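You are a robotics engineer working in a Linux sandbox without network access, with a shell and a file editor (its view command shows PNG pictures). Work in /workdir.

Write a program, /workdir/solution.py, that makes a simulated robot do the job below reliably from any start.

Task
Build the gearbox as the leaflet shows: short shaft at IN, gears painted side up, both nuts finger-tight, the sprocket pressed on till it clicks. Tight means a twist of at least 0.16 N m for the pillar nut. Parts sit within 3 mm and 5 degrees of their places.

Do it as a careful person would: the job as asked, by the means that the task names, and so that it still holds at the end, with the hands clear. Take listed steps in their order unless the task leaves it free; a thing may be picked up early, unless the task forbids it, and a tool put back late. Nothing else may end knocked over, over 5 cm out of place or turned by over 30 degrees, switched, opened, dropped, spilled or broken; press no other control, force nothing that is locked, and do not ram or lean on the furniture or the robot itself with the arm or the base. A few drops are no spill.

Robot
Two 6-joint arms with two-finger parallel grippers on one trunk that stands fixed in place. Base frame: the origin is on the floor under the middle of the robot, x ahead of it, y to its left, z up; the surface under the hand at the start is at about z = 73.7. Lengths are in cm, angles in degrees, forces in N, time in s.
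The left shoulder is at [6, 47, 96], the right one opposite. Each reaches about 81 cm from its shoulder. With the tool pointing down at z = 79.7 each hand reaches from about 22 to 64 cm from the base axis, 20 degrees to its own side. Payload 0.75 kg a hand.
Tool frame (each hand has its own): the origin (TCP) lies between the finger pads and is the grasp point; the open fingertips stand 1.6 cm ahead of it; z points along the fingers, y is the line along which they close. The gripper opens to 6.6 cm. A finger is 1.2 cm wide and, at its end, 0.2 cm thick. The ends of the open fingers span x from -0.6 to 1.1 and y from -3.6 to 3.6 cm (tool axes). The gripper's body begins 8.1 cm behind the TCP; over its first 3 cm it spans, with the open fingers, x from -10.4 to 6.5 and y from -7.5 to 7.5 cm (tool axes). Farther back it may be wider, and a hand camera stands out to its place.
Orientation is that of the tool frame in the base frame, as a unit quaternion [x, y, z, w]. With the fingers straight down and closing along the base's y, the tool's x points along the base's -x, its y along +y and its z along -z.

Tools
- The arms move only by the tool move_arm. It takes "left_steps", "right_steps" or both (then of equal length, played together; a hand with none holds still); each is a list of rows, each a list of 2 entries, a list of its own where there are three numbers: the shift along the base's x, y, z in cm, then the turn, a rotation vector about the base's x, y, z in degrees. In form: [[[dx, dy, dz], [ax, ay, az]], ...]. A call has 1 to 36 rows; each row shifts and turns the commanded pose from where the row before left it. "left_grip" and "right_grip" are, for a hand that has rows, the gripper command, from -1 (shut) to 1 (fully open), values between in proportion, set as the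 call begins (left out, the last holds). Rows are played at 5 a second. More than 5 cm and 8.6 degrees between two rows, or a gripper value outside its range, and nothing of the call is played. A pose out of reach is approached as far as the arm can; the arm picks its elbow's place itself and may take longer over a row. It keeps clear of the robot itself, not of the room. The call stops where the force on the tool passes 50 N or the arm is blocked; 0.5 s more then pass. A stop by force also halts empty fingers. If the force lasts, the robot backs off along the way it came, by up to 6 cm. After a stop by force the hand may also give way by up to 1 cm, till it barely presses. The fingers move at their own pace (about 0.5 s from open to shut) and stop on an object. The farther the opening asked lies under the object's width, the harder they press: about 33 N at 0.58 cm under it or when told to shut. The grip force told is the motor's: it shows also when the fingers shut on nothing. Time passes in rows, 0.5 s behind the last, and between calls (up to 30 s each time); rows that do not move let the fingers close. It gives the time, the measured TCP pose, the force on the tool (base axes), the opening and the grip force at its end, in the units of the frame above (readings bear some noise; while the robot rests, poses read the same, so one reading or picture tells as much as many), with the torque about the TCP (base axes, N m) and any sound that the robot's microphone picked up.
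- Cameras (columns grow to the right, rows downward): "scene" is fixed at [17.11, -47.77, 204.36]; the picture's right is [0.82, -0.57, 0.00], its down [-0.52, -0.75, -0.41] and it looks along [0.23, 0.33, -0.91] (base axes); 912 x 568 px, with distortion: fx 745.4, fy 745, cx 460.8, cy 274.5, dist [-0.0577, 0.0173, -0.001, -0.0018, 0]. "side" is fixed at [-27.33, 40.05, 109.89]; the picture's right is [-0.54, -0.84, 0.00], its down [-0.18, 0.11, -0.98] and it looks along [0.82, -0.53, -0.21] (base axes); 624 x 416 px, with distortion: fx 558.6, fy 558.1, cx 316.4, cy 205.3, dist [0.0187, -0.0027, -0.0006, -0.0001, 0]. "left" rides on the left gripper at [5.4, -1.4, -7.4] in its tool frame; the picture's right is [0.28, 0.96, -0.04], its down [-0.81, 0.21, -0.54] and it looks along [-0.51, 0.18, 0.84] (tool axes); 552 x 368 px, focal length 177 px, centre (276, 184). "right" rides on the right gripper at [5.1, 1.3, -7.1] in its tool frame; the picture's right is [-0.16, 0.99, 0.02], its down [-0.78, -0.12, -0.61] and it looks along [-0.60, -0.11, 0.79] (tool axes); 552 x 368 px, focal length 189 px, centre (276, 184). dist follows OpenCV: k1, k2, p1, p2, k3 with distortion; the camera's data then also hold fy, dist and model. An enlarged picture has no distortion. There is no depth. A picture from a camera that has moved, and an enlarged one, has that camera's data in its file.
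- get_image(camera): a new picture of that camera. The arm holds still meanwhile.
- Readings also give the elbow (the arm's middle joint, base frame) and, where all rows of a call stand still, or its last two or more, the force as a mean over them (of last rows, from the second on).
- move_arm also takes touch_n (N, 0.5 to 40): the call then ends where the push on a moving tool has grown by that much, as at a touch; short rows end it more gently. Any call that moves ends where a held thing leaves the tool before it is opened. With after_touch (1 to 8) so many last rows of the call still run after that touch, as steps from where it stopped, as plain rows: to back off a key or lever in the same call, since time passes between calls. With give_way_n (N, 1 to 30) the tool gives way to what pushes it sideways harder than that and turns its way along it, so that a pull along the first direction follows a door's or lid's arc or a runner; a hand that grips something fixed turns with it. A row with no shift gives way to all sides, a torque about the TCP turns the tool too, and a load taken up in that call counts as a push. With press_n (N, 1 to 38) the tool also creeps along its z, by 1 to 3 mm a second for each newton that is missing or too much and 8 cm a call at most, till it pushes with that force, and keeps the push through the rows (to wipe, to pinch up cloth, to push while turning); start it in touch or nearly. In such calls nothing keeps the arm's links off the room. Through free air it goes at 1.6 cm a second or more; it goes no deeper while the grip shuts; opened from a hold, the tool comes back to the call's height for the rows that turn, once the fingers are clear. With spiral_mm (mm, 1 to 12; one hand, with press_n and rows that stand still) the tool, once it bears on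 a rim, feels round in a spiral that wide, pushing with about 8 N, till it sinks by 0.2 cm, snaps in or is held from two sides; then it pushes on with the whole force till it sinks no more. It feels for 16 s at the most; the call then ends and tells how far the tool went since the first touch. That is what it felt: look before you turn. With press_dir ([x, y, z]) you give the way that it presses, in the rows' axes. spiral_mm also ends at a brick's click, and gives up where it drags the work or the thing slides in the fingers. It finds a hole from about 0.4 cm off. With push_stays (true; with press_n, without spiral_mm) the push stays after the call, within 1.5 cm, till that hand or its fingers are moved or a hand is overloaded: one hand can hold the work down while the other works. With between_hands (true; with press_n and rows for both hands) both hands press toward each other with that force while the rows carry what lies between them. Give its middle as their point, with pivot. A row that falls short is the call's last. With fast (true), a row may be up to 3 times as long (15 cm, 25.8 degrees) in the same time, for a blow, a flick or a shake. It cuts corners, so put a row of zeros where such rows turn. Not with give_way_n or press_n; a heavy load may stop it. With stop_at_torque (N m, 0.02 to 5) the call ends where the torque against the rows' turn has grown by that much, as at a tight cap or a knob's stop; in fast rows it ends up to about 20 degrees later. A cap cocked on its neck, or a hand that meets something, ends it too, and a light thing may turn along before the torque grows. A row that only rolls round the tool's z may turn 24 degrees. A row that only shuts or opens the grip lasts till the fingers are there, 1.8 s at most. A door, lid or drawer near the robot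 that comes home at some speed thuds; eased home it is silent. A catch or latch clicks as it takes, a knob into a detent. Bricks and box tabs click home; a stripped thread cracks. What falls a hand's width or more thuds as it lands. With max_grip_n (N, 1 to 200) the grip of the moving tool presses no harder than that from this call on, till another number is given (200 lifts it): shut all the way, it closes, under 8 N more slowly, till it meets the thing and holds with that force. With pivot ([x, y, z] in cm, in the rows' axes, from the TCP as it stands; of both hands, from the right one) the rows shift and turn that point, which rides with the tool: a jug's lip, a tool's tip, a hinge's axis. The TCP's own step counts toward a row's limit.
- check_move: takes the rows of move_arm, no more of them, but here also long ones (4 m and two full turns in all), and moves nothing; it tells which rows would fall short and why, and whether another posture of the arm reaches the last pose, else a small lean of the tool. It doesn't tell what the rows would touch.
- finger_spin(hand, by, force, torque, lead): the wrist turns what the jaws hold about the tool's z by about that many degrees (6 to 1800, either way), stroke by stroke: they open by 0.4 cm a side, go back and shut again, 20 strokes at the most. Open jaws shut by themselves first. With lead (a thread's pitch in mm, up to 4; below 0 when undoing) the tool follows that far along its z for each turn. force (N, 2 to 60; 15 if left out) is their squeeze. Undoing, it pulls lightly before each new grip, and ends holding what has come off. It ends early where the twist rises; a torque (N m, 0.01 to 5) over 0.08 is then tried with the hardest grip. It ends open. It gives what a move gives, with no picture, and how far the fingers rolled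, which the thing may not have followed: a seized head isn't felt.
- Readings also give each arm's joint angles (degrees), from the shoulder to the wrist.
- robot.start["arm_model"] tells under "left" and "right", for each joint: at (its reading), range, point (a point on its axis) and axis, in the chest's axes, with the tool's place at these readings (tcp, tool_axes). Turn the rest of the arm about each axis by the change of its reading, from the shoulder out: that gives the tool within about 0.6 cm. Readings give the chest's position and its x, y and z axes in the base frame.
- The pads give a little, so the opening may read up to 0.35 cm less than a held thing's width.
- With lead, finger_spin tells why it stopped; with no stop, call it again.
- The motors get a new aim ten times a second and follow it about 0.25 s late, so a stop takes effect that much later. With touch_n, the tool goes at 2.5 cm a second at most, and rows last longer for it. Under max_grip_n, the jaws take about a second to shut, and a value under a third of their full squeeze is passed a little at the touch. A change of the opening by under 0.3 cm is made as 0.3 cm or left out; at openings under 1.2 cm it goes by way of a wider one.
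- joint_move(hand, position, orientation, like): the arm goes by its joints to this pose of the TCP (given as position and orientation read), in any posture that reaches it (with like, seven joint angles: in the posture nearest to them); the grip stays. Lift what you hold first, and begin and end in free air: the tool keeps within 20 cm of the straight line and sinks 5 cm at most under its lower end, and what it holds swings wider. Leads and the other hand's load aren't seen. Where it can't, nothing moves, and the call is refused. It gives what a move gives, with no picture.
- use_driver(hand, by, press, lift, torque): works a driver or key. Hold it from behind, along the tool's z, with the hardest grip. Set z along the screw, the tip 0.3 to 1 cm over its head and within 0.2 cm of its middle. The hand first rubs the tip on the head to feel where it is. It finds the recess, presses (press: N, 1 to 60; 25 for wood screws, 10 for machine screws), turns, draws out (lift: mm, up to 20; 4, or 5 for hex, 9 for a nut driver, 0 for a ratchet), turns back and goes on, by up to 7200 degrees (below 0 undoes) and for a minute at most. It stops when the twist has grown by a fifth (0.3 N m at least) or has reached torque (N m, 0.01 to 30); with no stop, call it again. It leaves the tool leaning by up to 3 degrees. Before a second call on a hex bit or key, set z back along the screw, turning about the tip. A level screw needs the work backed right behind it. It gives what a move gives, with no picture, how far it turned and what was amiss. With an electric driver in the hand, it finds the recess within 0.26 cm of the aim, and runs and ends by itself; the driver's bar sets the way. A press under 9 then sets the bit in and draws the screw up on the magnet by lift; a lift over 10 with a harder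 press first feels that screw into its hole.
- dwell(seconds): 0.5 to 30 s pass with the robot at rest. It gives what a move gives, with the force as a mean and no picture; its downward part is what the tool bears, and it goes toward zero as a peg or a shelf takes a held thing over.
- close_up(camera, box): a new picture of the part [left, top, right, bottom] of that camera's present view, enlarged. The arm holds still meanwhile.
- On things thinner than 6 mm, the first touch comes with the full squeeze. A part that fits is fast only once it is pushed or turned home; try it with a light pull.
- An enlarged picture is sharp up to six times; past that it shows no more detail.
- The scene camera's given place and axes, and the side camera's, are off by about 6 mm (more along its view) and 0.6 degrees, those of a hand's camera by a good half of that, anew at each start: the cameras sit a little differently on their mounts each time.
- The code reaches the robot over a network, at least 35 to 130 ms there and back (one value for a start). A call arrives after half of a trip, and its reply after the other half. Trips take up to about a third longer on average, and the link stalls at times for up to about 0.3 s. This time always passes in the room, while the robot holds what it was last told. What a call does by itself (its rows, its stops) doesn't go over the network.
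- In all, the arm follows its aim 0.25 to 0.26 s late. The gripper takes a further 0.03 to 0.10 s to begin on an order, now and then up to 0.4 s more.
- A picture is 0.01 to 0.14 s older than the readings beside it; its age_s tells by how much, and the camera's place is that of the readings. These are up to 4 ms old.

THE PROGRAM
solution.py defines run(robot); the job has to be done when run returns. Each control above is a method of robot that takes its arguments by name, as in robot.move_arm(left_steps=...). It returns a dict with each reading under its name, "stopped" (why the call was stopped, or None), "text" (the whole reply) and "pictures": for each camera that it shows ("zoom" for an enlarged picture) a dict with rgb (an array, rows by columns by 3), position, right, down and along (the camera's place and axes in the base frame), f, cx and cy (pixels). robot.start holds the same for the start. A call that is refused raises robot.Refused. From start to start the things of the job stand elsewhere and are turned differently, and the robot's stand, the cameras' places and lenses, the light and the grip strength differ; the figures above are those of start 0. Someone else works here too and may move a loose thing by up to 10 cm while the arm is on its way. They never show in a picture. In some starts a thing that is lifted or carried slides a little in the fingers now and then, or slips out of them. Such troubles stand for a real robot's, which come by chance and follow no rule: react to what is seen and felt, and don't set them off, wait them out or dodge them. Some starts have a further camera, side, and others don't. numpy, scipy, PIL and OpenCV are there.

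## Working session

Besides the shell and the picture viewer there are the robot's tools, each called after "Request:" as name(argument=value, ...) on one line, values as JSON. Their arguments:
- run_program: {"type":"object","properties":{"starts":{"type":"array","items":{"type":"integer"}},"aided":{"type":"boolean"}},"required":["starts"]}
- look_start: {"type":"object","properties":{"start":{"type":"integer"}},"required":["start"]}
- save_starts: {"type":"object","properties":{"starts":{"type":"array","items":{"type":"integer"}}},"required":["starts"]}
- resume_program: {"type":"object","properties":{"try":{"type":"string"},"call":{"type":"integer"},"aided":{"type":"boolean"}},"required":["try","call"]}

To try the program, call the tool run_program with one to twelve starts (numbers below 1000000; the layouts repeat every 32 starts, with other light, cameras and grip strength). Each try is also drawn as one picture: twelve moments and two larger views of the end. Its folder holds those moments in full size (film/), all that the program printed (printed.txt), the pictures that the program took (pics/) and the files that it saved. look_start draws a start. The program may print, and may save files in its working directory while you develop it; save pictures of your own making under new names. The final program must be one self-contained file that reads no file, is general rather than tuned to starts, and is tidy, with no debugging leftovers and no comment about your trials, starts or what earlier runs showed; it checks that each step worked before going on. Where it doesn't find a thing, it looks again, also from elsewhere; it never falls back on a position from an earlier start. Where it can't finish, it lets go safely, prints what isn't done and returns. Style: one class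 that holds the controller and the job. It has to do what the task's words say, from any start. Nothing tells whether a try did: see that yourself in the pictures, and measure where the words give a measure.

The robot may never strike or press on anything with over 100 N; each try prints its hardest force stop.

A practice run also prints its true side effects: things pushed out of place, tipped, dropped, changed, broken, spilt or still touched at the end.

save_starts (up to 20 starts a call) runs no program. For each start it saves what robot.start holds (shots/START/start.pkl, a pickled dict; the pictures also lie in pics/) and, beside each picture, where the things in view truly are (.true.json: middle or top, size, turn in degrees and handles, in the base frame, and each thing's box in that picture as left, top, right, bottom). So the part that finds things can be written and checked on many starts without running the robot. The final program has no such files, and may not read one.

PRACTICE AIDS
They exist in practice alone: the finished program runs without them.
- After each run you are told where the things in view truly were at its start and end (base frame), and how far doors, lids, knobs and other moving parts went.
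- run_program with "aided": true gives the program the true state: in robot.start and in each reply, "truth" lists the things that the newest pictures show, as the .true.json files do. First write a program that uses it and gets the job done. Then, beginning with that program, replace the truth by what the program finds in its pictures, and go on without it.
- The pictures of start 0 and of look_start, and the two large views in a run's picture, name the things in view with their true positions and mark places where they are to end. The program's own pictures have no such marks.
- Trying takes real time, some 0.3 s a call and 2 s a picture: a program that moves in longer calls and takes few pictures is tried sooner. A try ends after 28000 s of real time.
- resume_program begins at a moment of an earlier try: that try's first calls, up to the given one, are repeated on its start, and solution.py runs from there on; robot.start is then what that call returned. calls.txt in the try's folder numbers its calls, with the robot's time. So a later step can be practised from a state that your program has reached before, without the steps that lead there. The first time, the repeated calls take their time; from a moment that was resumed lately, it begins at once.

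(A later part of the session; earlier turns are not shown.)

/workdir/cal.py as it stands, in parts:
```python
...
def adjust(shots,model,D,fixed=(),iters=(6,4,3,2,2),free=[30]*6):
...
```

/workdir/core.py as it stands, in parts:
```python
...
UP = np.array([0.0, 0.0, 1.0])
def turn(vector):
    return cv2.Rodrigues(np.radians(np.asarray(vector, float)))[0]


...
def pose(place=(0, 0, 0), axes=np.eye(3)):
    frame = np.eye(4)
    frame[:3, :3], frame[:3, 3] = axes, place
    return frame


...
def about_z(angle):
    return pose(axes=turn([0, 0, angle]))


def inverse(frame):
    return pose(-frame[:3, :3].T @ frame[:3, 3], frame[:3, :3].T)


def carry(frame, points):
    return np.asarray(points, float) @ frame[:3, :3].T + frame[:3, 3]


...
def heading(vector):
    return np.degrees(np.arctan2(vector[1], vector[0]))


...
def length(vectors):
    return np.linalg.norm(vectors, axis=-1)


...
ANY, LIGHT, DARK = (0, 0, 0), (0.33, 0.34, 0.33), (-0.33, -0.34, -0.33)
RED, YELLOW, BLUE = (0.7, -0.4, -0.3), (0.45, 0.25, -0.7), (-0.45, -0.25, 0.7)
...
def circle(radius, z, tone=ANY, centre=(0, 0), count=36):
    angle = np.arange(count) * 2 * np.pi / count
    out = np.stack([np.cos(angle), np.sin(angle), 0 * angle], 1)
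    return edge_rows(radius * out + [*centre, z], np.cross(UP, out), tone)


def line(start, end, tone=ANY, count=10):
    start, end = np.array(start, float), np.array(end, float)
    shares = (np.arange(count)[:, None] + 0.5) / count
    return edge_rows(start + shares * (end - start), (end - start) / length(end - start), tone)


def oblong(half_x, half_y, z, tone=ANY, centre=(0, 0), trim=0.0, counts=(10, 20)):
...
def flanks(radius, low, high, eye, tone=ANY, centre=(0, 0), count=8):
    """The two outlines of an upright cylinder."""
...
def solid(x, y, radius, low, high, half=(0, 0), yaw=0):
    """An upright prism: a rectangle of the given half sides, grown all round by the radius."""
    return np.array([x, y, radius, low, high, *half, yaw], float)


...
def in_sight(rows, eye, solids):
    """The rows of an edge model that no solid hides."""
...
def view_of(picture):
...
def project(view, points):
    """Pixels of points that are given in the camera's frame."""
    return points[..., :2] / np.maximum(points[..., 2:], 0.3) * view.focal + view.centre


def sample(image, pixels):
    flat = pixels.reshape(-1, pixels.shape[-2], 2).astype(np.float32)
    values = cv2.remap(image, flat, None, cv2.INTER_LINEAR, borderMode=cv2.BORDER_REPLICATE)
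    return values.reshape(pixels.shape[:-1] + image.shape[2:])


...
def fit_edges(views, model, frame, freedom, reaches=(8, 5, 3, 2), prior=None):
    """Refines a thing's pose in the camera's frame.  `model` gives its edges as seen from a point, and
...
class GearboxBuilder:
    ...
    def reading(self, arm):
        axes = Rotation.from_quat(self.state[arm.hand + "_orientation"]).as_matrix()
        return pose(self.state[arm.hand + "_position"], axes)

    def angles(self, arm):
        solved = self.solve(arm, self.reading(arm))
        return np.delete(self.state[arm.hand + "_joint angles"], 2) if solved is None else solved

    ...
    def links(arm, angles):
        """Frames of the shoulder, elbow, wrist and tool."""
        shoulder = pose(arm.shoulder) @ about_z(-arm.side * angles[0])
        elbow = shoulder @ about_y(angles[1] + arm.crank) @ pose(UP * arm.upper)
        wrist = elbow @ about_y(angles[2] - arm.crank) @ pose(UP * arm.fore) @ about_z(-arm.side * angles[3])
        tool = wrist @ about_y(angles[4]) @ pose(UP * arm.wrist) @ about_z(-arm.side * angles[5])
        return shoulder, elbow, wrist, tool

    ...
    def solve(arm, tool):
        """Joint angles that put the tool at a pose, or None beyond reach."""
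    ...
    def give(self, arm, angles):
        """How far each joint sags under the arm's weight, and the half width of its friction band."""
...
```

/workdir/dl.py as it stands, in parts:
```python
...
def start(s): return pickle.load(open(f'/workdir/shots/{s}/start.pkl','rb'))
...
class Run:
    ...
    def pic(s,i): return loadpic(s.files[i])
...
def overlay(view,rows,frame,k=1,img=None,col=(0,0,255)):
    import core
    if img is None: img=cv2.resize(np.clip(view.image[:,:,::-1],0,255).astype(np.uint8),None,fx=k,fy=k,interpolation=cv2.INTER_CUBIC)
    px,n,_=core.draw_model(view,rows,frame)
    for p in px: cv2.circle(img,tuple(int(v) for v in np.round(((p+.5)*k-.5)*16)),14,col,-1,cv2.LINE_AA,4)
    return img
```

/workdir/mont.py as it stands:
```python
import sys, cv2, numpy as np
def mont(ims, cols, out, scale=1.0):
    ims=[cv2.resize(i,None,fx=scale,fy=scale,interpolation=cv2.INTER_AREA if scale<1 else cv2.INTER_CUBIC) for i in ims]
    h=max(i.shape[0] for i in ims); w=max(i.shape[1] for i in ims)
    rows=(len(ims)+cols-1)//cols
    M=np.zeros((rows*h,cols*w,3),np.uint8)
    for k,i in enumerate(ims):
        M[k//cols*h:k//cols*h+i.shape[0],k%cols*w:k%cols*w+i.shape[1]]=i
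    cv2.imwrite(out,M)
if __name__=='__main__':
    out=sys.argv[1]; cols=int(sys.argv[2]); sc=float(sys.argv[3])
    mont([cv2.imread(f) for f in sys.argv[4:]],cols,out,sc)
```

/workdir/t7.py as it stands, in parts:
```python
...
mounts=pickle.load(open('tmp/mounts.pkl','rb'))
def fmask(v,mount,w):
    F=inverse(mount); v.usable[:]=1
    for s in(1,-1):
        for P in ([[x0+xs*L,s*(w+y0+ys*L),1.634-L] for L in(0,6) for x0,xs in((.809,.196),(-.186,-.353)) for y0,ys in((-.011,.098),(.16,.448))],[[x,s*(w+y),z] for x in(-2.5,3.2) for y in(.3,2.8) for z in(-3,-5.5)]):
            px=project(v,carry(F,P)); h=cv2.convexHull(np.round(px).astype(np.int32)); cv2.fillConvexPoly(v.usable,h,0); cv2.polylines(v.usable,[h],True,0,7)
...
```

View /workdir/tmp/a.png

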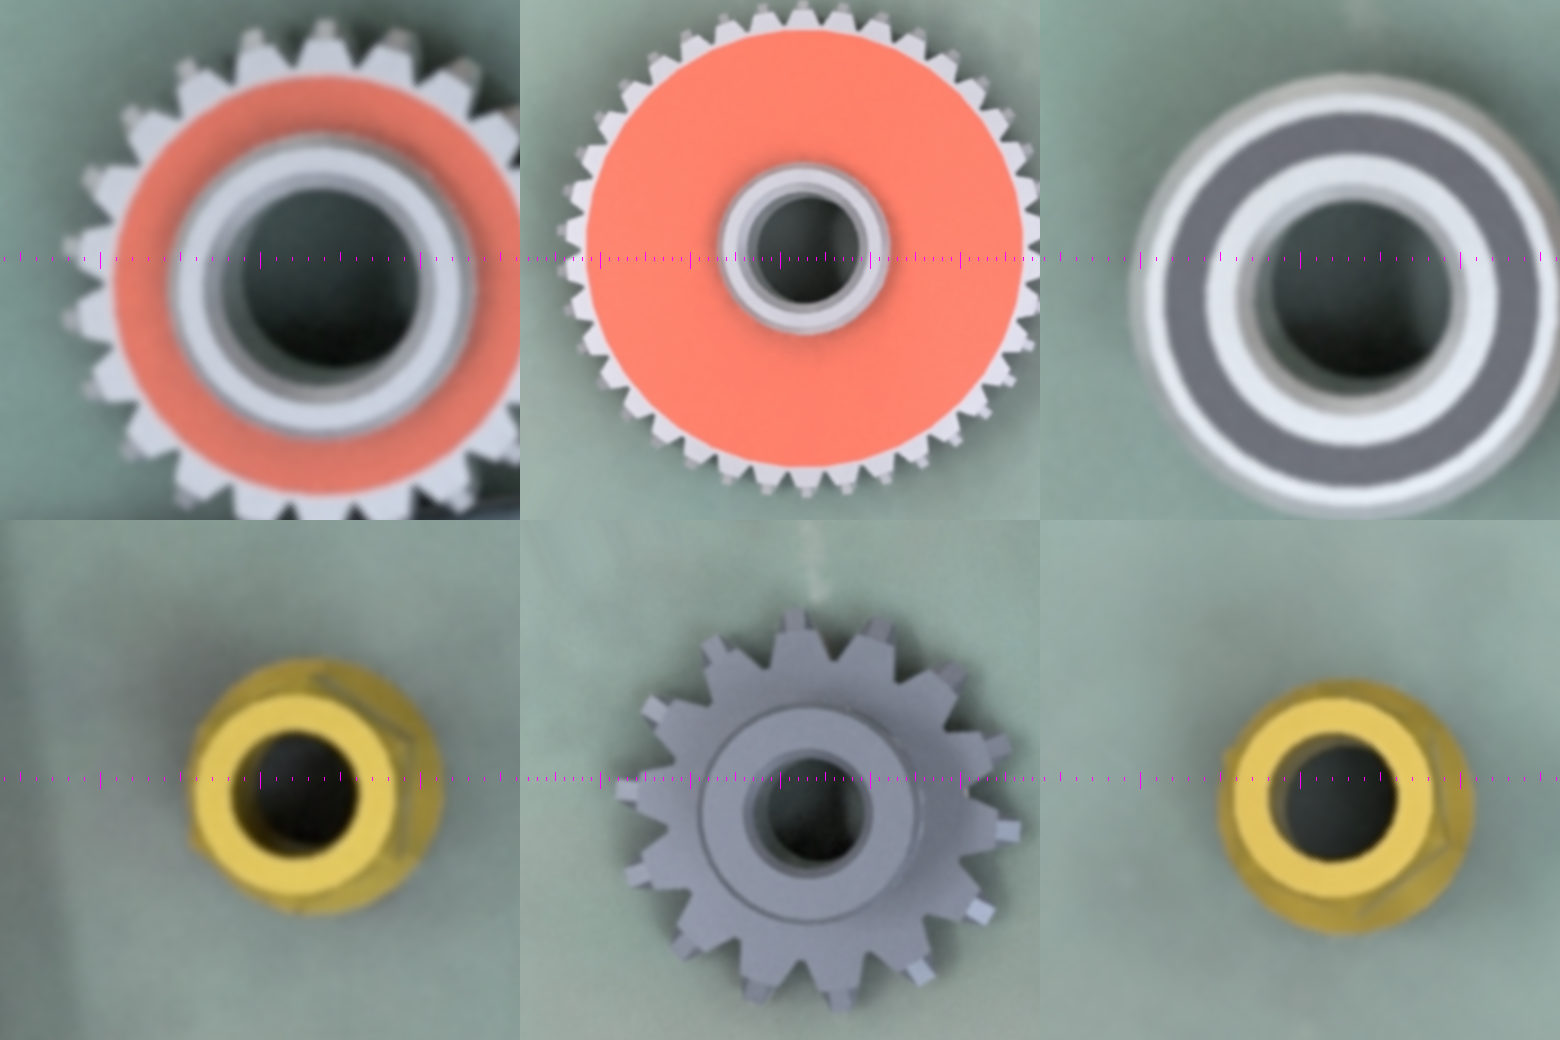

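```bash
cd /workdir
for d in runs/00[1-6]*; do echo $d $(ls $d/pics/*.png | wc -l) $(ls $d | tr '\n' ' '); done; ls tmp; ls runs/00[2-5]*/pics/*.png | sed 's/.*runs.//' | tr '\n' ' ' | cut -c1-2500
```

```text
runs/003_start0 21 calls.txt film film.png pics printed.txt solution.py
runs/004_start0 18 calls.txt film film.png log.pkl pics printed.txt solution.py
runs/005_start0 4 calls.txt film film.png log.pkl pics printed.txt solution.py
runs/005_start1 4 calls.txt film film.png log.pkl pics printed.txt solution.py
runs/006_start0 4 calls.txt d.pkl film film.png pics printed.txt solution.py
runs/006_start14 4 calls.txt d.pkl film film.png pics printed.txt solution.py
runs/006_start3 4 calls.txt d.pkl film film.png pics printed.txt solution.py
a.png
b.png
cams.pkl
hfits.pkl
mounts.pkl
003_start0/pics/000_left.png 003_start0/pics/000_right.png 003_start0/pics/000_scene.png 003_start0/pics/000_side.png 003_start0/pics/002_scene.png 003_start0/pics/003_side.png 003_start0/pics/004_zoom.png 003_start0/pics/005_zoom.png 003_start0/pics/006_zoom.png 003_start0/pics/007_zoom.png 003_start0/pics/008_zoom.png 003_start0/pics/009_zoom.png 003_start0/pics/010_zoom.png 003_start0/pics/011_zoom.png 003_start0/pics/012_zoom.png 003_start0/pics/013_zoom.png 003_start0/pics/014_zoom.png 003_start0/pics/015_zoom.png 003_start0/pics/016_zoom.png 003_start0/pics/017_zoom.png 003_start0/pics/018_zoom.png 004_start0/pics/000_left.png 004_start0/pics/000_right.png 004_start0/pics/000_scene.png 004_start0/pics/000_side.png 004_start0/pics/003_zoom.png 004_start0/pics/004_zoom.png 004_start0/pics/006_zoom.png 004_start0/pics/007_left.png 004_start0/pics/009_zoom.png 004_start0/pics/011_zoom.png 004_start0/pics/012_zoom.png 004_start0/pics/014_left.png 004_start0/pics/027_left.png 004_start0/pics/037_left.png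 004_start0/pics/047_left.png 004_start0/pics/057_left.png 004_start0/pics/067_left.png 004_start0/pics/078_left.png 005_start0/pics/000_left.png 005_start0/pics/000_right.png 005_start0/pics/000_scene.png 005_start0/pics/000_side.png 005_start1/pics/000_left.png 005_start1/pics/000_right.png 005_start1/pics/000_scene.png 005_start1/pics/000_side.png 
```

```bash
cd /workdir && python3 mont.py tmp/a.png 3 0.8 runs/004_start0/pics/{003,004,006,009,011,012}_zoom.png
```

```text
(no output)
```

View /workdir/tmp/a.png

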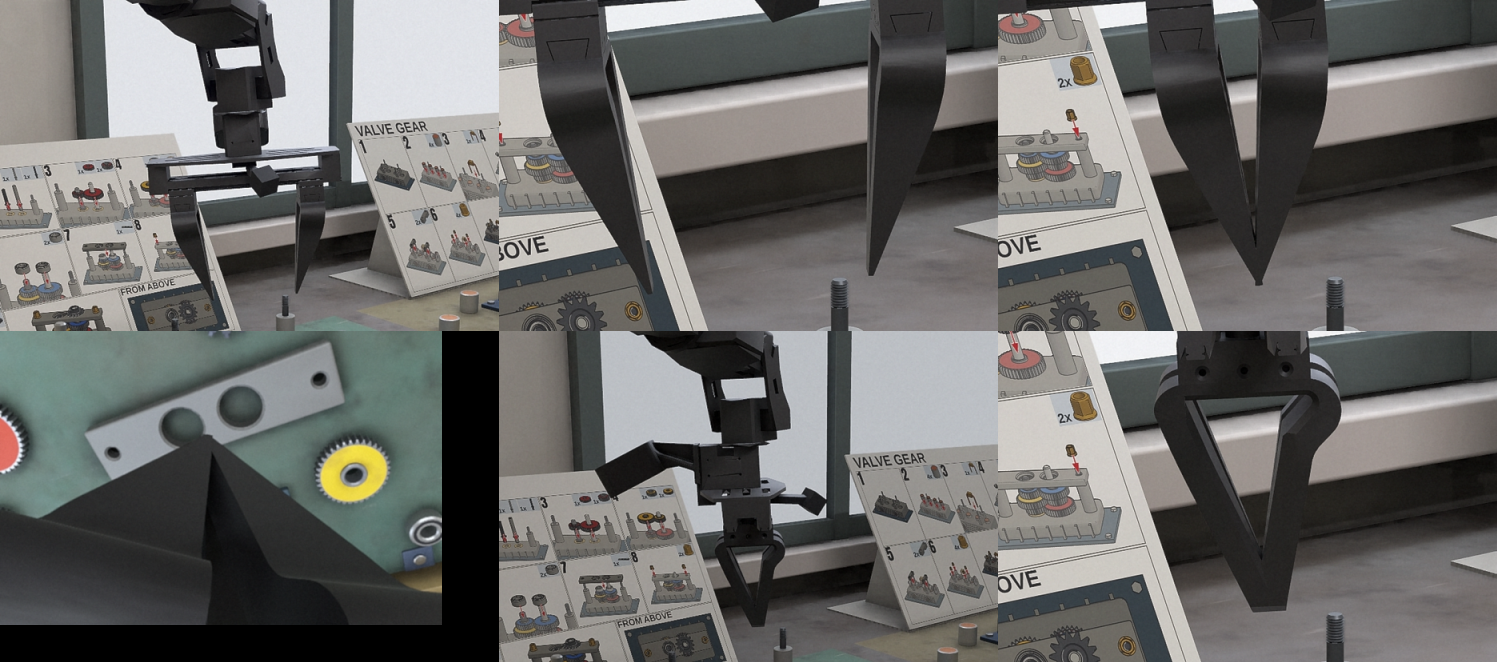

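```bash
cd /workdir && cat > t11.py <<'EOF'
from cal import *
for st in ('007','runs/008_start8','runs/008_start10','runs/008_start18'):
  r=Run(st); g=GearboxBuilder(Record(start=r.start))
  for h,a in g.arms.items():
    g.state=r.start; C=pose(g.reading(a)[:3,3]+[0,0,.85],np.diag([-1.,1,-1])); A=[]
    for e in r.log:
        if e['name']!='move_arm' or h+'_steps' not in e['args']: continue
        for d,w in e['args'][h+'_steps']: C=pose(C[:3,3]+d,turn(w)@C[:3,:3])
        g.state=e['state']; q=g.angles(a); qc=g.solve(a,C); sh,el,wr,to=g.links(a,q); P=to[:3,3]
        ax=np.array([-a.side*UP,sh[:3,1],sh[:3,1],-a.side*wr[:3,2],wr[:3,1],-a.side*to[:3,2]]); pt=np.array([sh[:3,3],sh[:3,3],el[:3,3],wr[:3,3],wr[:3,3],P])
        tau=np.cross(ax,P-pt)@e['state'][h+'_contact_force']/100+ax@e['state'][h+'_wrist_torque']
        u,f,hh=(np.cross(UP,b[:3,3]-c[:3,3]) for c,b in((sh,el),(el,wr),(wr,to)))
        A.append((tau,qc-q,ax@u,ax@f,ax@hh,ax@np.cross(UP,to[:3,0]),g.give(a,q)[0]))
    A=np.array(A); out=[]
    for j in range(6):
        X=np.c_[A[:,0,j],A[:,6,j],A[:,5,j],np.ones(len(A))]; y=A[:,1,j]; c=np.linalg.lstsq(X,y,rcond=None)[0]; out.append('%.2f/%.2f/%.2f/%.2f(%.2f,%.2f)'%(*c,(y-X@c).std(),np.abs(A[:,0,j]).max()))
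    print(h[0],*out)
EOF
python3 t11.py
```

```text
l -0.04/0.00/0.00/-0.04(0.27,1.50) 0.33/-2.04/0.63/0.48(0.66,2.20) -0.19/3.15/-0.03/-2.19(0.27,3.92) -0.25/-2.73/-0.19/-0.13(0.25,0.42) -0.00/-11.50/0.41/0.49(0.28,3.33) -2.74/-0.00/-0.64/0.23(0.34,0.13)
r -0.10/0.00/0.00/0.02(0.28,1.88) -0.03/-1.16/0.30/-0.23(0.79,2.90) -0.23/2.45/0.17/-1.83(0.46,3.85) 0.03/-0.13/-0.13/-0.13(0.29,0.32) 0.02/2.38/-0.37/-0.29(0.33,3.53) -5.99/-0.00/0.66/0.39(0.31,0.15)
l 0.09/0.00/0.00/0.07(0.34,2.18) -0.05/-1.51/0.47/-0.05(0.75,2.33) -0.23/2.26/0.30/-1.66(0.42,3.57) 0.26/-2.10/0.45/0.11(0.25,0.34) 0.02/-6.65/0.14/0.31(0.29,3.60) -1.08/-0.00/-1.93/0.04(0.34,0.10)
r -0.08/0.00/0.00/-0.04(0.30,1.06) -0.49/-0.63/-0.01/-0.12(0.62,1.99) -0.18/2.43/-0.09/-1.54(0.25,2.86) 0.30/-3.75/0.06/-0.02(0.22,0.56) -0.04/-4.88/0.23/-0.19(0.22,2.11) -1.63/0.00/-2.11/0.06(0.33,0.17)
l 0.00/0.00/0.00/0.09(0.24,1.29) -0.34/-1.84/0.71/0.53(0.66,1.21) -0.22/-1.16/0.11/0.36(0.21,2.72) 0.13/-1.30/0.22/-0.09(0.25,0.51) 0.06/0.44/-0.25/-0.12(0.20,2.16) -3.76/0.00/-0.46/0.56(0.33,0.13)
r -0.03/0.00/0.00/0.09(0.31,1.08) -0.01/-0.63/-0.03/-0.58(0.64,1.91) -0.18/-1.21/-0.04/0.53(0.17,3.52) 0.08/-2.59/-0.17/-0.11(0.24,0.42) -0.02/1.15/-0.20/-0.20(0.20,2.41) -1.24/0.00/-1.79/0.11(0.37,0.15)
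l -0.09/0.00/0.00/-0.12(0.22,1.80) 0.16/-0.64/-0.11/-0.77(0.71,1.99) -0.21/-2.43/0.12/0.92(0.29,3.41) -0.18/-1.07/-0.16/-0.02(0.33,0.34) 0.03/1.59/-0.28/0.23(0.26,3.39) -4.08/-0.00/-0.11/0.16(0.40,0.12)
r -0.08/0.00/0.00/0.06(0.21,1.12) -0.02/-1.51/0.46/0.26(0.59,1.55) -0.14/-0.70/-0.17/0.11(0.21,3.23) 0.49/-2.72/0.00/-0.05(0.17,0.37) -0.07/0.02/-0.04/-0.35(0.23,2.73) -5.25/-0.00/0.25/0.51(0.19,0.16)
```

```bash
cd /workdir && cat > t12.py <<'EOF'
from cal import *
import t7
C=pickle.load(open('tmp/cams.pkl','rb')); mounts=t7.mounts
def run_of(st): return Run('007' if st==0 else 'runs/008_start%d'%st)
ims=[]
for st in C:
    r=run_of(st); s,W,cams=C[st]
    P=[carry(inverse(W),t['centre'])/s for t in r.start['truth'] if 't shaft' in t['name'] or 'g shaft' in t['name']]
    print(st,'%.3f'%s,P,np.mean(P,0)[:2]*s,[np.array(t['foot_top_z'])-W[2,3] for t in r.start['truth'] if 't shaft' in t['name']])
st=0; r=run_of(0); s,W,cams=C[0]
ims=[]
for f in ('runs/009_start0',):
    r2=Run(f)
for i,z in((23,2.8),(35,2.8),(23,.3)):
    v=view_of(r.pic(i+1)); c=np.array([57.45,17.2,W[2,3]]); F=inverse(cams[i])@pose(c,W[:3,:3]); F[:3,3]/=s
    u=np.arange(-260,260)/45; X,Y=np.meshgrid(u,-u); im=sample(v.image,project(v,carry(F,np.stack([X,Y,0*X+z],-1))))[:,:,::-1].clip(0,255)
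    im=np.ascontiguousarray((255*(im/255)**.8).astype(np.uint8))
    for a in range(-5,6):
        for b in range(-5,6): cv2.circle(im,(260+45*a,260+45*b),1,(255,0,255),-1)
    ims.append(im)
ims+=[cv2.imread('runs/003_start0/pics/%03d_zoom.png'%k) for k in (12,13,14,15,16,17)]
ims=[cv2.resize(i,None,fx=520/i.shape[1],fy=520/i.shape[1],interpolation=cv2.INTER_AREA) for i in ims]
mont(ims,3,'tmp/a.png')
EOF
python3 t12.py
```

```text
0 0.943 [array([ 7.17, 22.62,  4.67]), array([ 7.19, 17.06,  5.52])] [ 6.77 18.71] [array([0.41, 8.41])]
1 0.994 [array([ 7.08, 16.07,  4.64]), array([ 7.11, 21.66,  5.44])] [ 7.05 18.76] [array([0.41, 8.81])]
5 0.993 [array([ 7.41, 15.28,  4.65]), array([ 7.47, 20.92,  5.46])] [ 7.39 17.98] [array([0.42, 8.82])]
8 0.956 [array([ 7.77, 22.42,  4.62]), array([ 7.79, 16.78,  5.46])] [ 7.44 18.74] [array([0.42, 8.52])]
10 0.990 [array([ 6.81, 22.23,  4.66]), array([ 6.86, 16.57,  5.47])] [ 6.77 19.21] [array([0.42, 8.82])]
14 0.971 [array([ 7.75, 21.53,  4.66]), array([ 7.64, 15.93,  5.49])] [ 7.47 18.18] [array([0.43, 8.63])]
18 0.938 [array([ 8.37, 22.86,  4.57]), array([ 8.38, 17.31,  5.32])] [ 7.86 18.84] [array([0.29, 8.19])]
```

View /workdir/tmp/a.png

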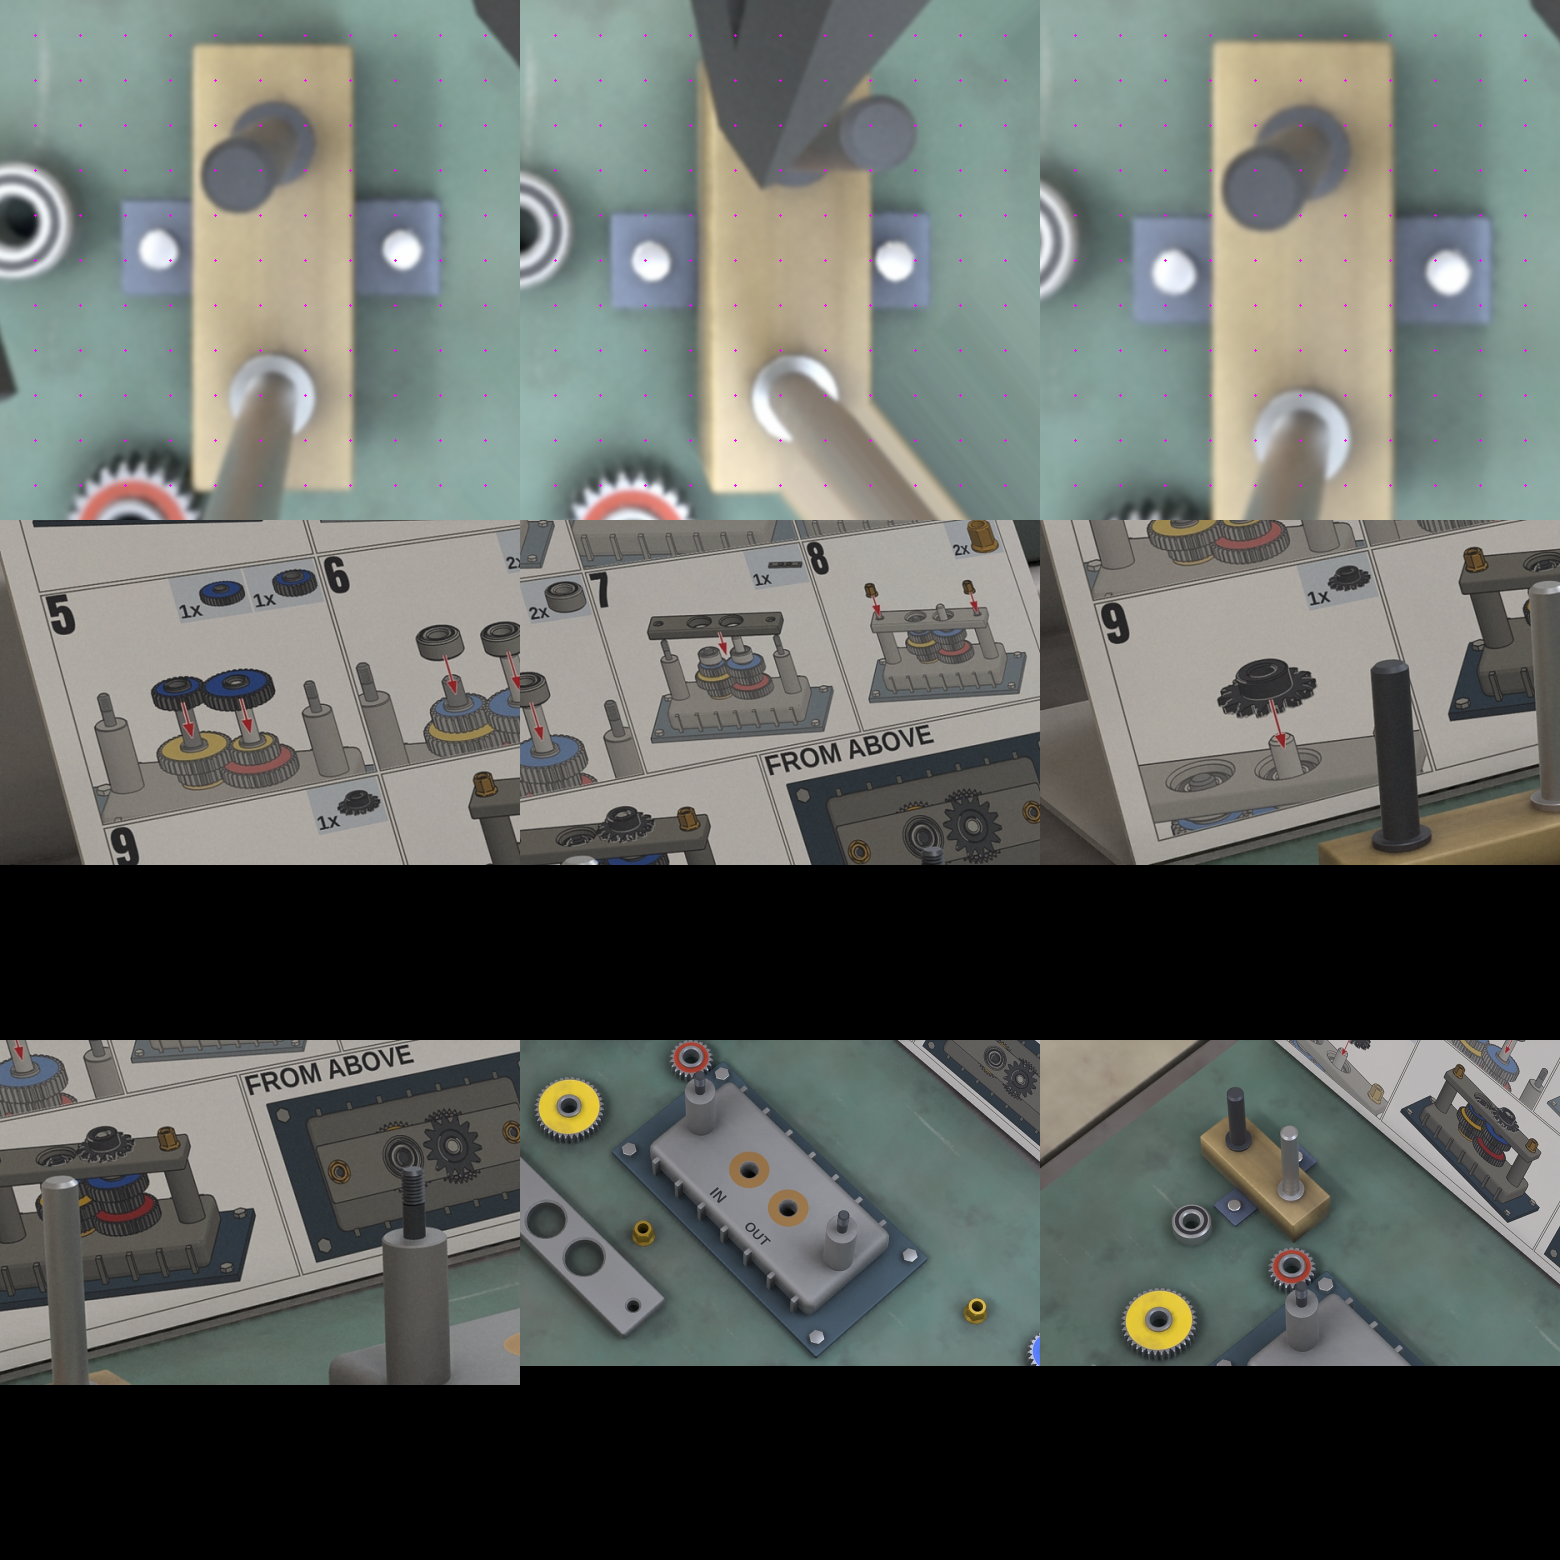

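```bash
cd /workdir && cat > t13.py <<'EOF'
from cal import *
import t7
C=pickle.load(open('tmp/cams.pkl','rb')); mounts=t7.mounts
R={st:Run('007' if st==0 else 'runs/008_start%d'%st) for st in C}
def shots_of(name,model,D,yaws=(0,),zooms=(1,2),far=9):
    out=[]
    for st,(s,W,cams) in C.items():
        r=R[st]; T=[t for t in r.start['truth'] if t['name']==name]
        if name=='holder':
            a,b=[[t for t in r.start['truth'] if t['name']==n][0] for n in('short shaft','long shaft')]
            T=[dict(centre=(np.array(a['centre'])+b['centre'])/2,yaw=heading(np.array(a['centre'])-b['centre'])-90)]
        for t in T:
          for i,cam in cams.items():
            c=np.array(t['centre']); c[2]=W[2,3]
            if length((cam[:3,3]-c)[:2])>far: continue
            vs=[view_of(r.pic(i+k)) for k in zooms]
            for v in vs: t7.fmask(v,mounts[st,r.pe[i]['tag'][1]],3.3)
            best=None
            for y in yaws:
                F=inverse(cam)@pose(c)@about_z(t['yaw']+y); F[:3,3]/=s
                M=lambda e:in_sight(model(D,e)[0],e,model(D,e)[1])
                f=fit_edges(vs[:1],M,F,[1,1,.001,.001,.001,10],(8,6,4,3)); f=fit_edges(vs,M,f.frame,[1,1,.001,.001,.001,10],(4,3))
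                if best is None or f.support>best.support: best=f
            if best.count>40 and best.support>.25: out.append([vs,best.frame])
    return out
def gear(N,tone): return lambda D,e:(np.vstack([circle(.07*N-D['m'],D['z'],tone,count=48),circle(D['h'],D['hz'],-np.array(tone)),circle(D['c'],1.4,DARK)]),[solid(0,0,.9,1,1.35)]*0)
def bearing(D,e): return np.vstack([circle(D['o'],D['oz'],ANY),circle(D['a'],D['z'],DARK),circle(D['b'],1.3,LIGHT),circle(D['c'],1.2,DARK)]),[]
def nut(D,e): return np.vstack([circle(D['a'],1.4,LIGHT),circle(D['b'],1.4,DARK),circle(D['c'],D['z'],YELLOW)]),[solid(0,0,.7,.4,1.3)]
def plate(D,e): return np.vstack([oblong(D['x'],D['y'],D['z'],LIGHT,trim=.2)]+[circle(D[r],1.2,DARK,(k*D[p],0)) for k in(1,-1) for r,p in(('r','p'),('r2','p2'))]),[]
def sprocket(D,e):
    R=[circle(D['c'],1.4,DARK),circle(D['h'],1.5,LIGHT)]
    for k in range(15):
        A=about_z(24*k); P=carry(A,[[D['r0'],-D['w0'],D['z']],[D['r1'],-D['w1'],D['z']],[D['r1'],D['w1'],D['z']],[D['r0'],D['w0'],D['z']]])
        R+=[line(P[0],P[1],DARK,2),line(P[2],P[3],DARK,2),line(*carry(A,[[D['r2'],-.1,D['z']-.1],[D['r2'],.1,D['z']-.1]]),DARK,1)]
    return np.vstack(R),[]
def holder(D,e):
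    d=Record(**D); R=[oblong(d.x,d.y,d.z,YELLOW,trim=.2)]; S=[solid(0,0,0,0,d.z-.05,(d.x,d.y))]
    for k,H in((1,8.44),(-1,10.04)):
        c=(0,k*d.p); R+=[circle(d.cr,d.cz,BLUE,c),flanks(d.r,d.cz,H+.2,e,ANY,c,12),circle(d.t,H+d.f,LIGHT,c,16),circle(d.br,d.bz,LIGHT,(k*d.bx,0),12)]; S+=[solid(*c,.6,d.cz,H+.3)]
    return np.vstack(R),S
ims=[]
for name,model,D,fx,kw in [('small red gear',gear(22,RED),dict(m=.23,z=1.3,h=.96,hz=1.3,c=.72),(),{}),('large yellow gear',gear(36,YELLOW),dict(m=.23,z=1.3,h=.96,hz=1.3,c=.72),(),{}),('small blue gear',gear(25,BLUE),dict(m=.23,z=1.3,h=.96,hz=1.3,c=.72),(),{}),
  ('ball bearing',bearing,dict(o=1.4,oz=1.2,a=1.18,z=1.3,b=.91,c=.62),(),{}),('pillar nut',nut,dict(a=.63,b=.4,c=.8,z=.2),(),{}),('bearing plate',plate,dict(x=8.6,y=2.1,z=1.15,r=1.5,p=2.1,r2=.6,p2=7.4),('p2',),{}),
  ('chain sprocket',sprocket,dict(c=.62,h=1.18,r0=1.75,w0=.32,r1=2.05,w1=.22,r2=2.3,z=.5),('r0','r1'),dict(yaws=(0,6,12,18))),('holder',holder,dict(x=1.8,y=5,z=2.7,p=2.8,cr=.95,cz=3.,r=.6,t=.5,f=.42,br=.5,bz=.6,bx=2.95),(),dict(far=12))]:
    sh=shots_of(name,model,D,**kw); print(name,len(sh),end=' '); adjust(sh,model,D,fx,(4,3,3,2,2),[1,1,.001,.001,.001,10])
    for k in(0,len(sh)//2):
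        vs,F=sh[k]; e=inverse(F)[:3,3]; v=vs[0 if name in('holder','bearing plate') else 1]; ims.append(overlay(v,in_sight(model(D,e)[0],e,model(D,e)[1]),F))
mont(ims[8:],3,'tmp/a.png')
EOF
python3 t13.py
```

```text
small red gear 14 median res 0.2 m=0.215(1) z=1.098(6) h=0.962(1) hz=1.235(7) c=0.721(1)
large yellow gear 11 median res 0.19 m=0.212(1) z=1.062(11) h=0.959(1) hz=1.169(12) c=0.723(1)
small blue gear 15 median res 0.2 m=0.214(1) z=1.130(9) h=0.958(1) hz=1.258(9) c=0.723(1)
ball bearing 15 median res 0.27 o=1.400(1) oz=1.162(6) a=1.166(1) z=1.308(5) b=0.904(1) c=0.620(1)
pillar nut 21 median res 0.19 a=0.622(0) b=0.397(0) c=0.845(1) z=0.077(6)
bearing plate 10 median res 0.73 x=8.554(5) y=2.099(2) z=1.216(11) r=1.503(1) p=2.107(1) r2=0.585(2)
chain sprocket 5 median res 0.27 c=0.623(1) h=1.171(1) w0=0.323(8) w1=0.217(7) r2=2.321(5) z=0.484(16)
holder 16 median res 0.29 x=1.810(4) y=5.019(10) z=2.539(39) p=2.801(6) cr=0.948(2) cz=2.876(39) r=0.594(1) t=0.451(1) f=0.465(24) br=0.462(2) bz=0.574(43) bx=3.008(6)
```

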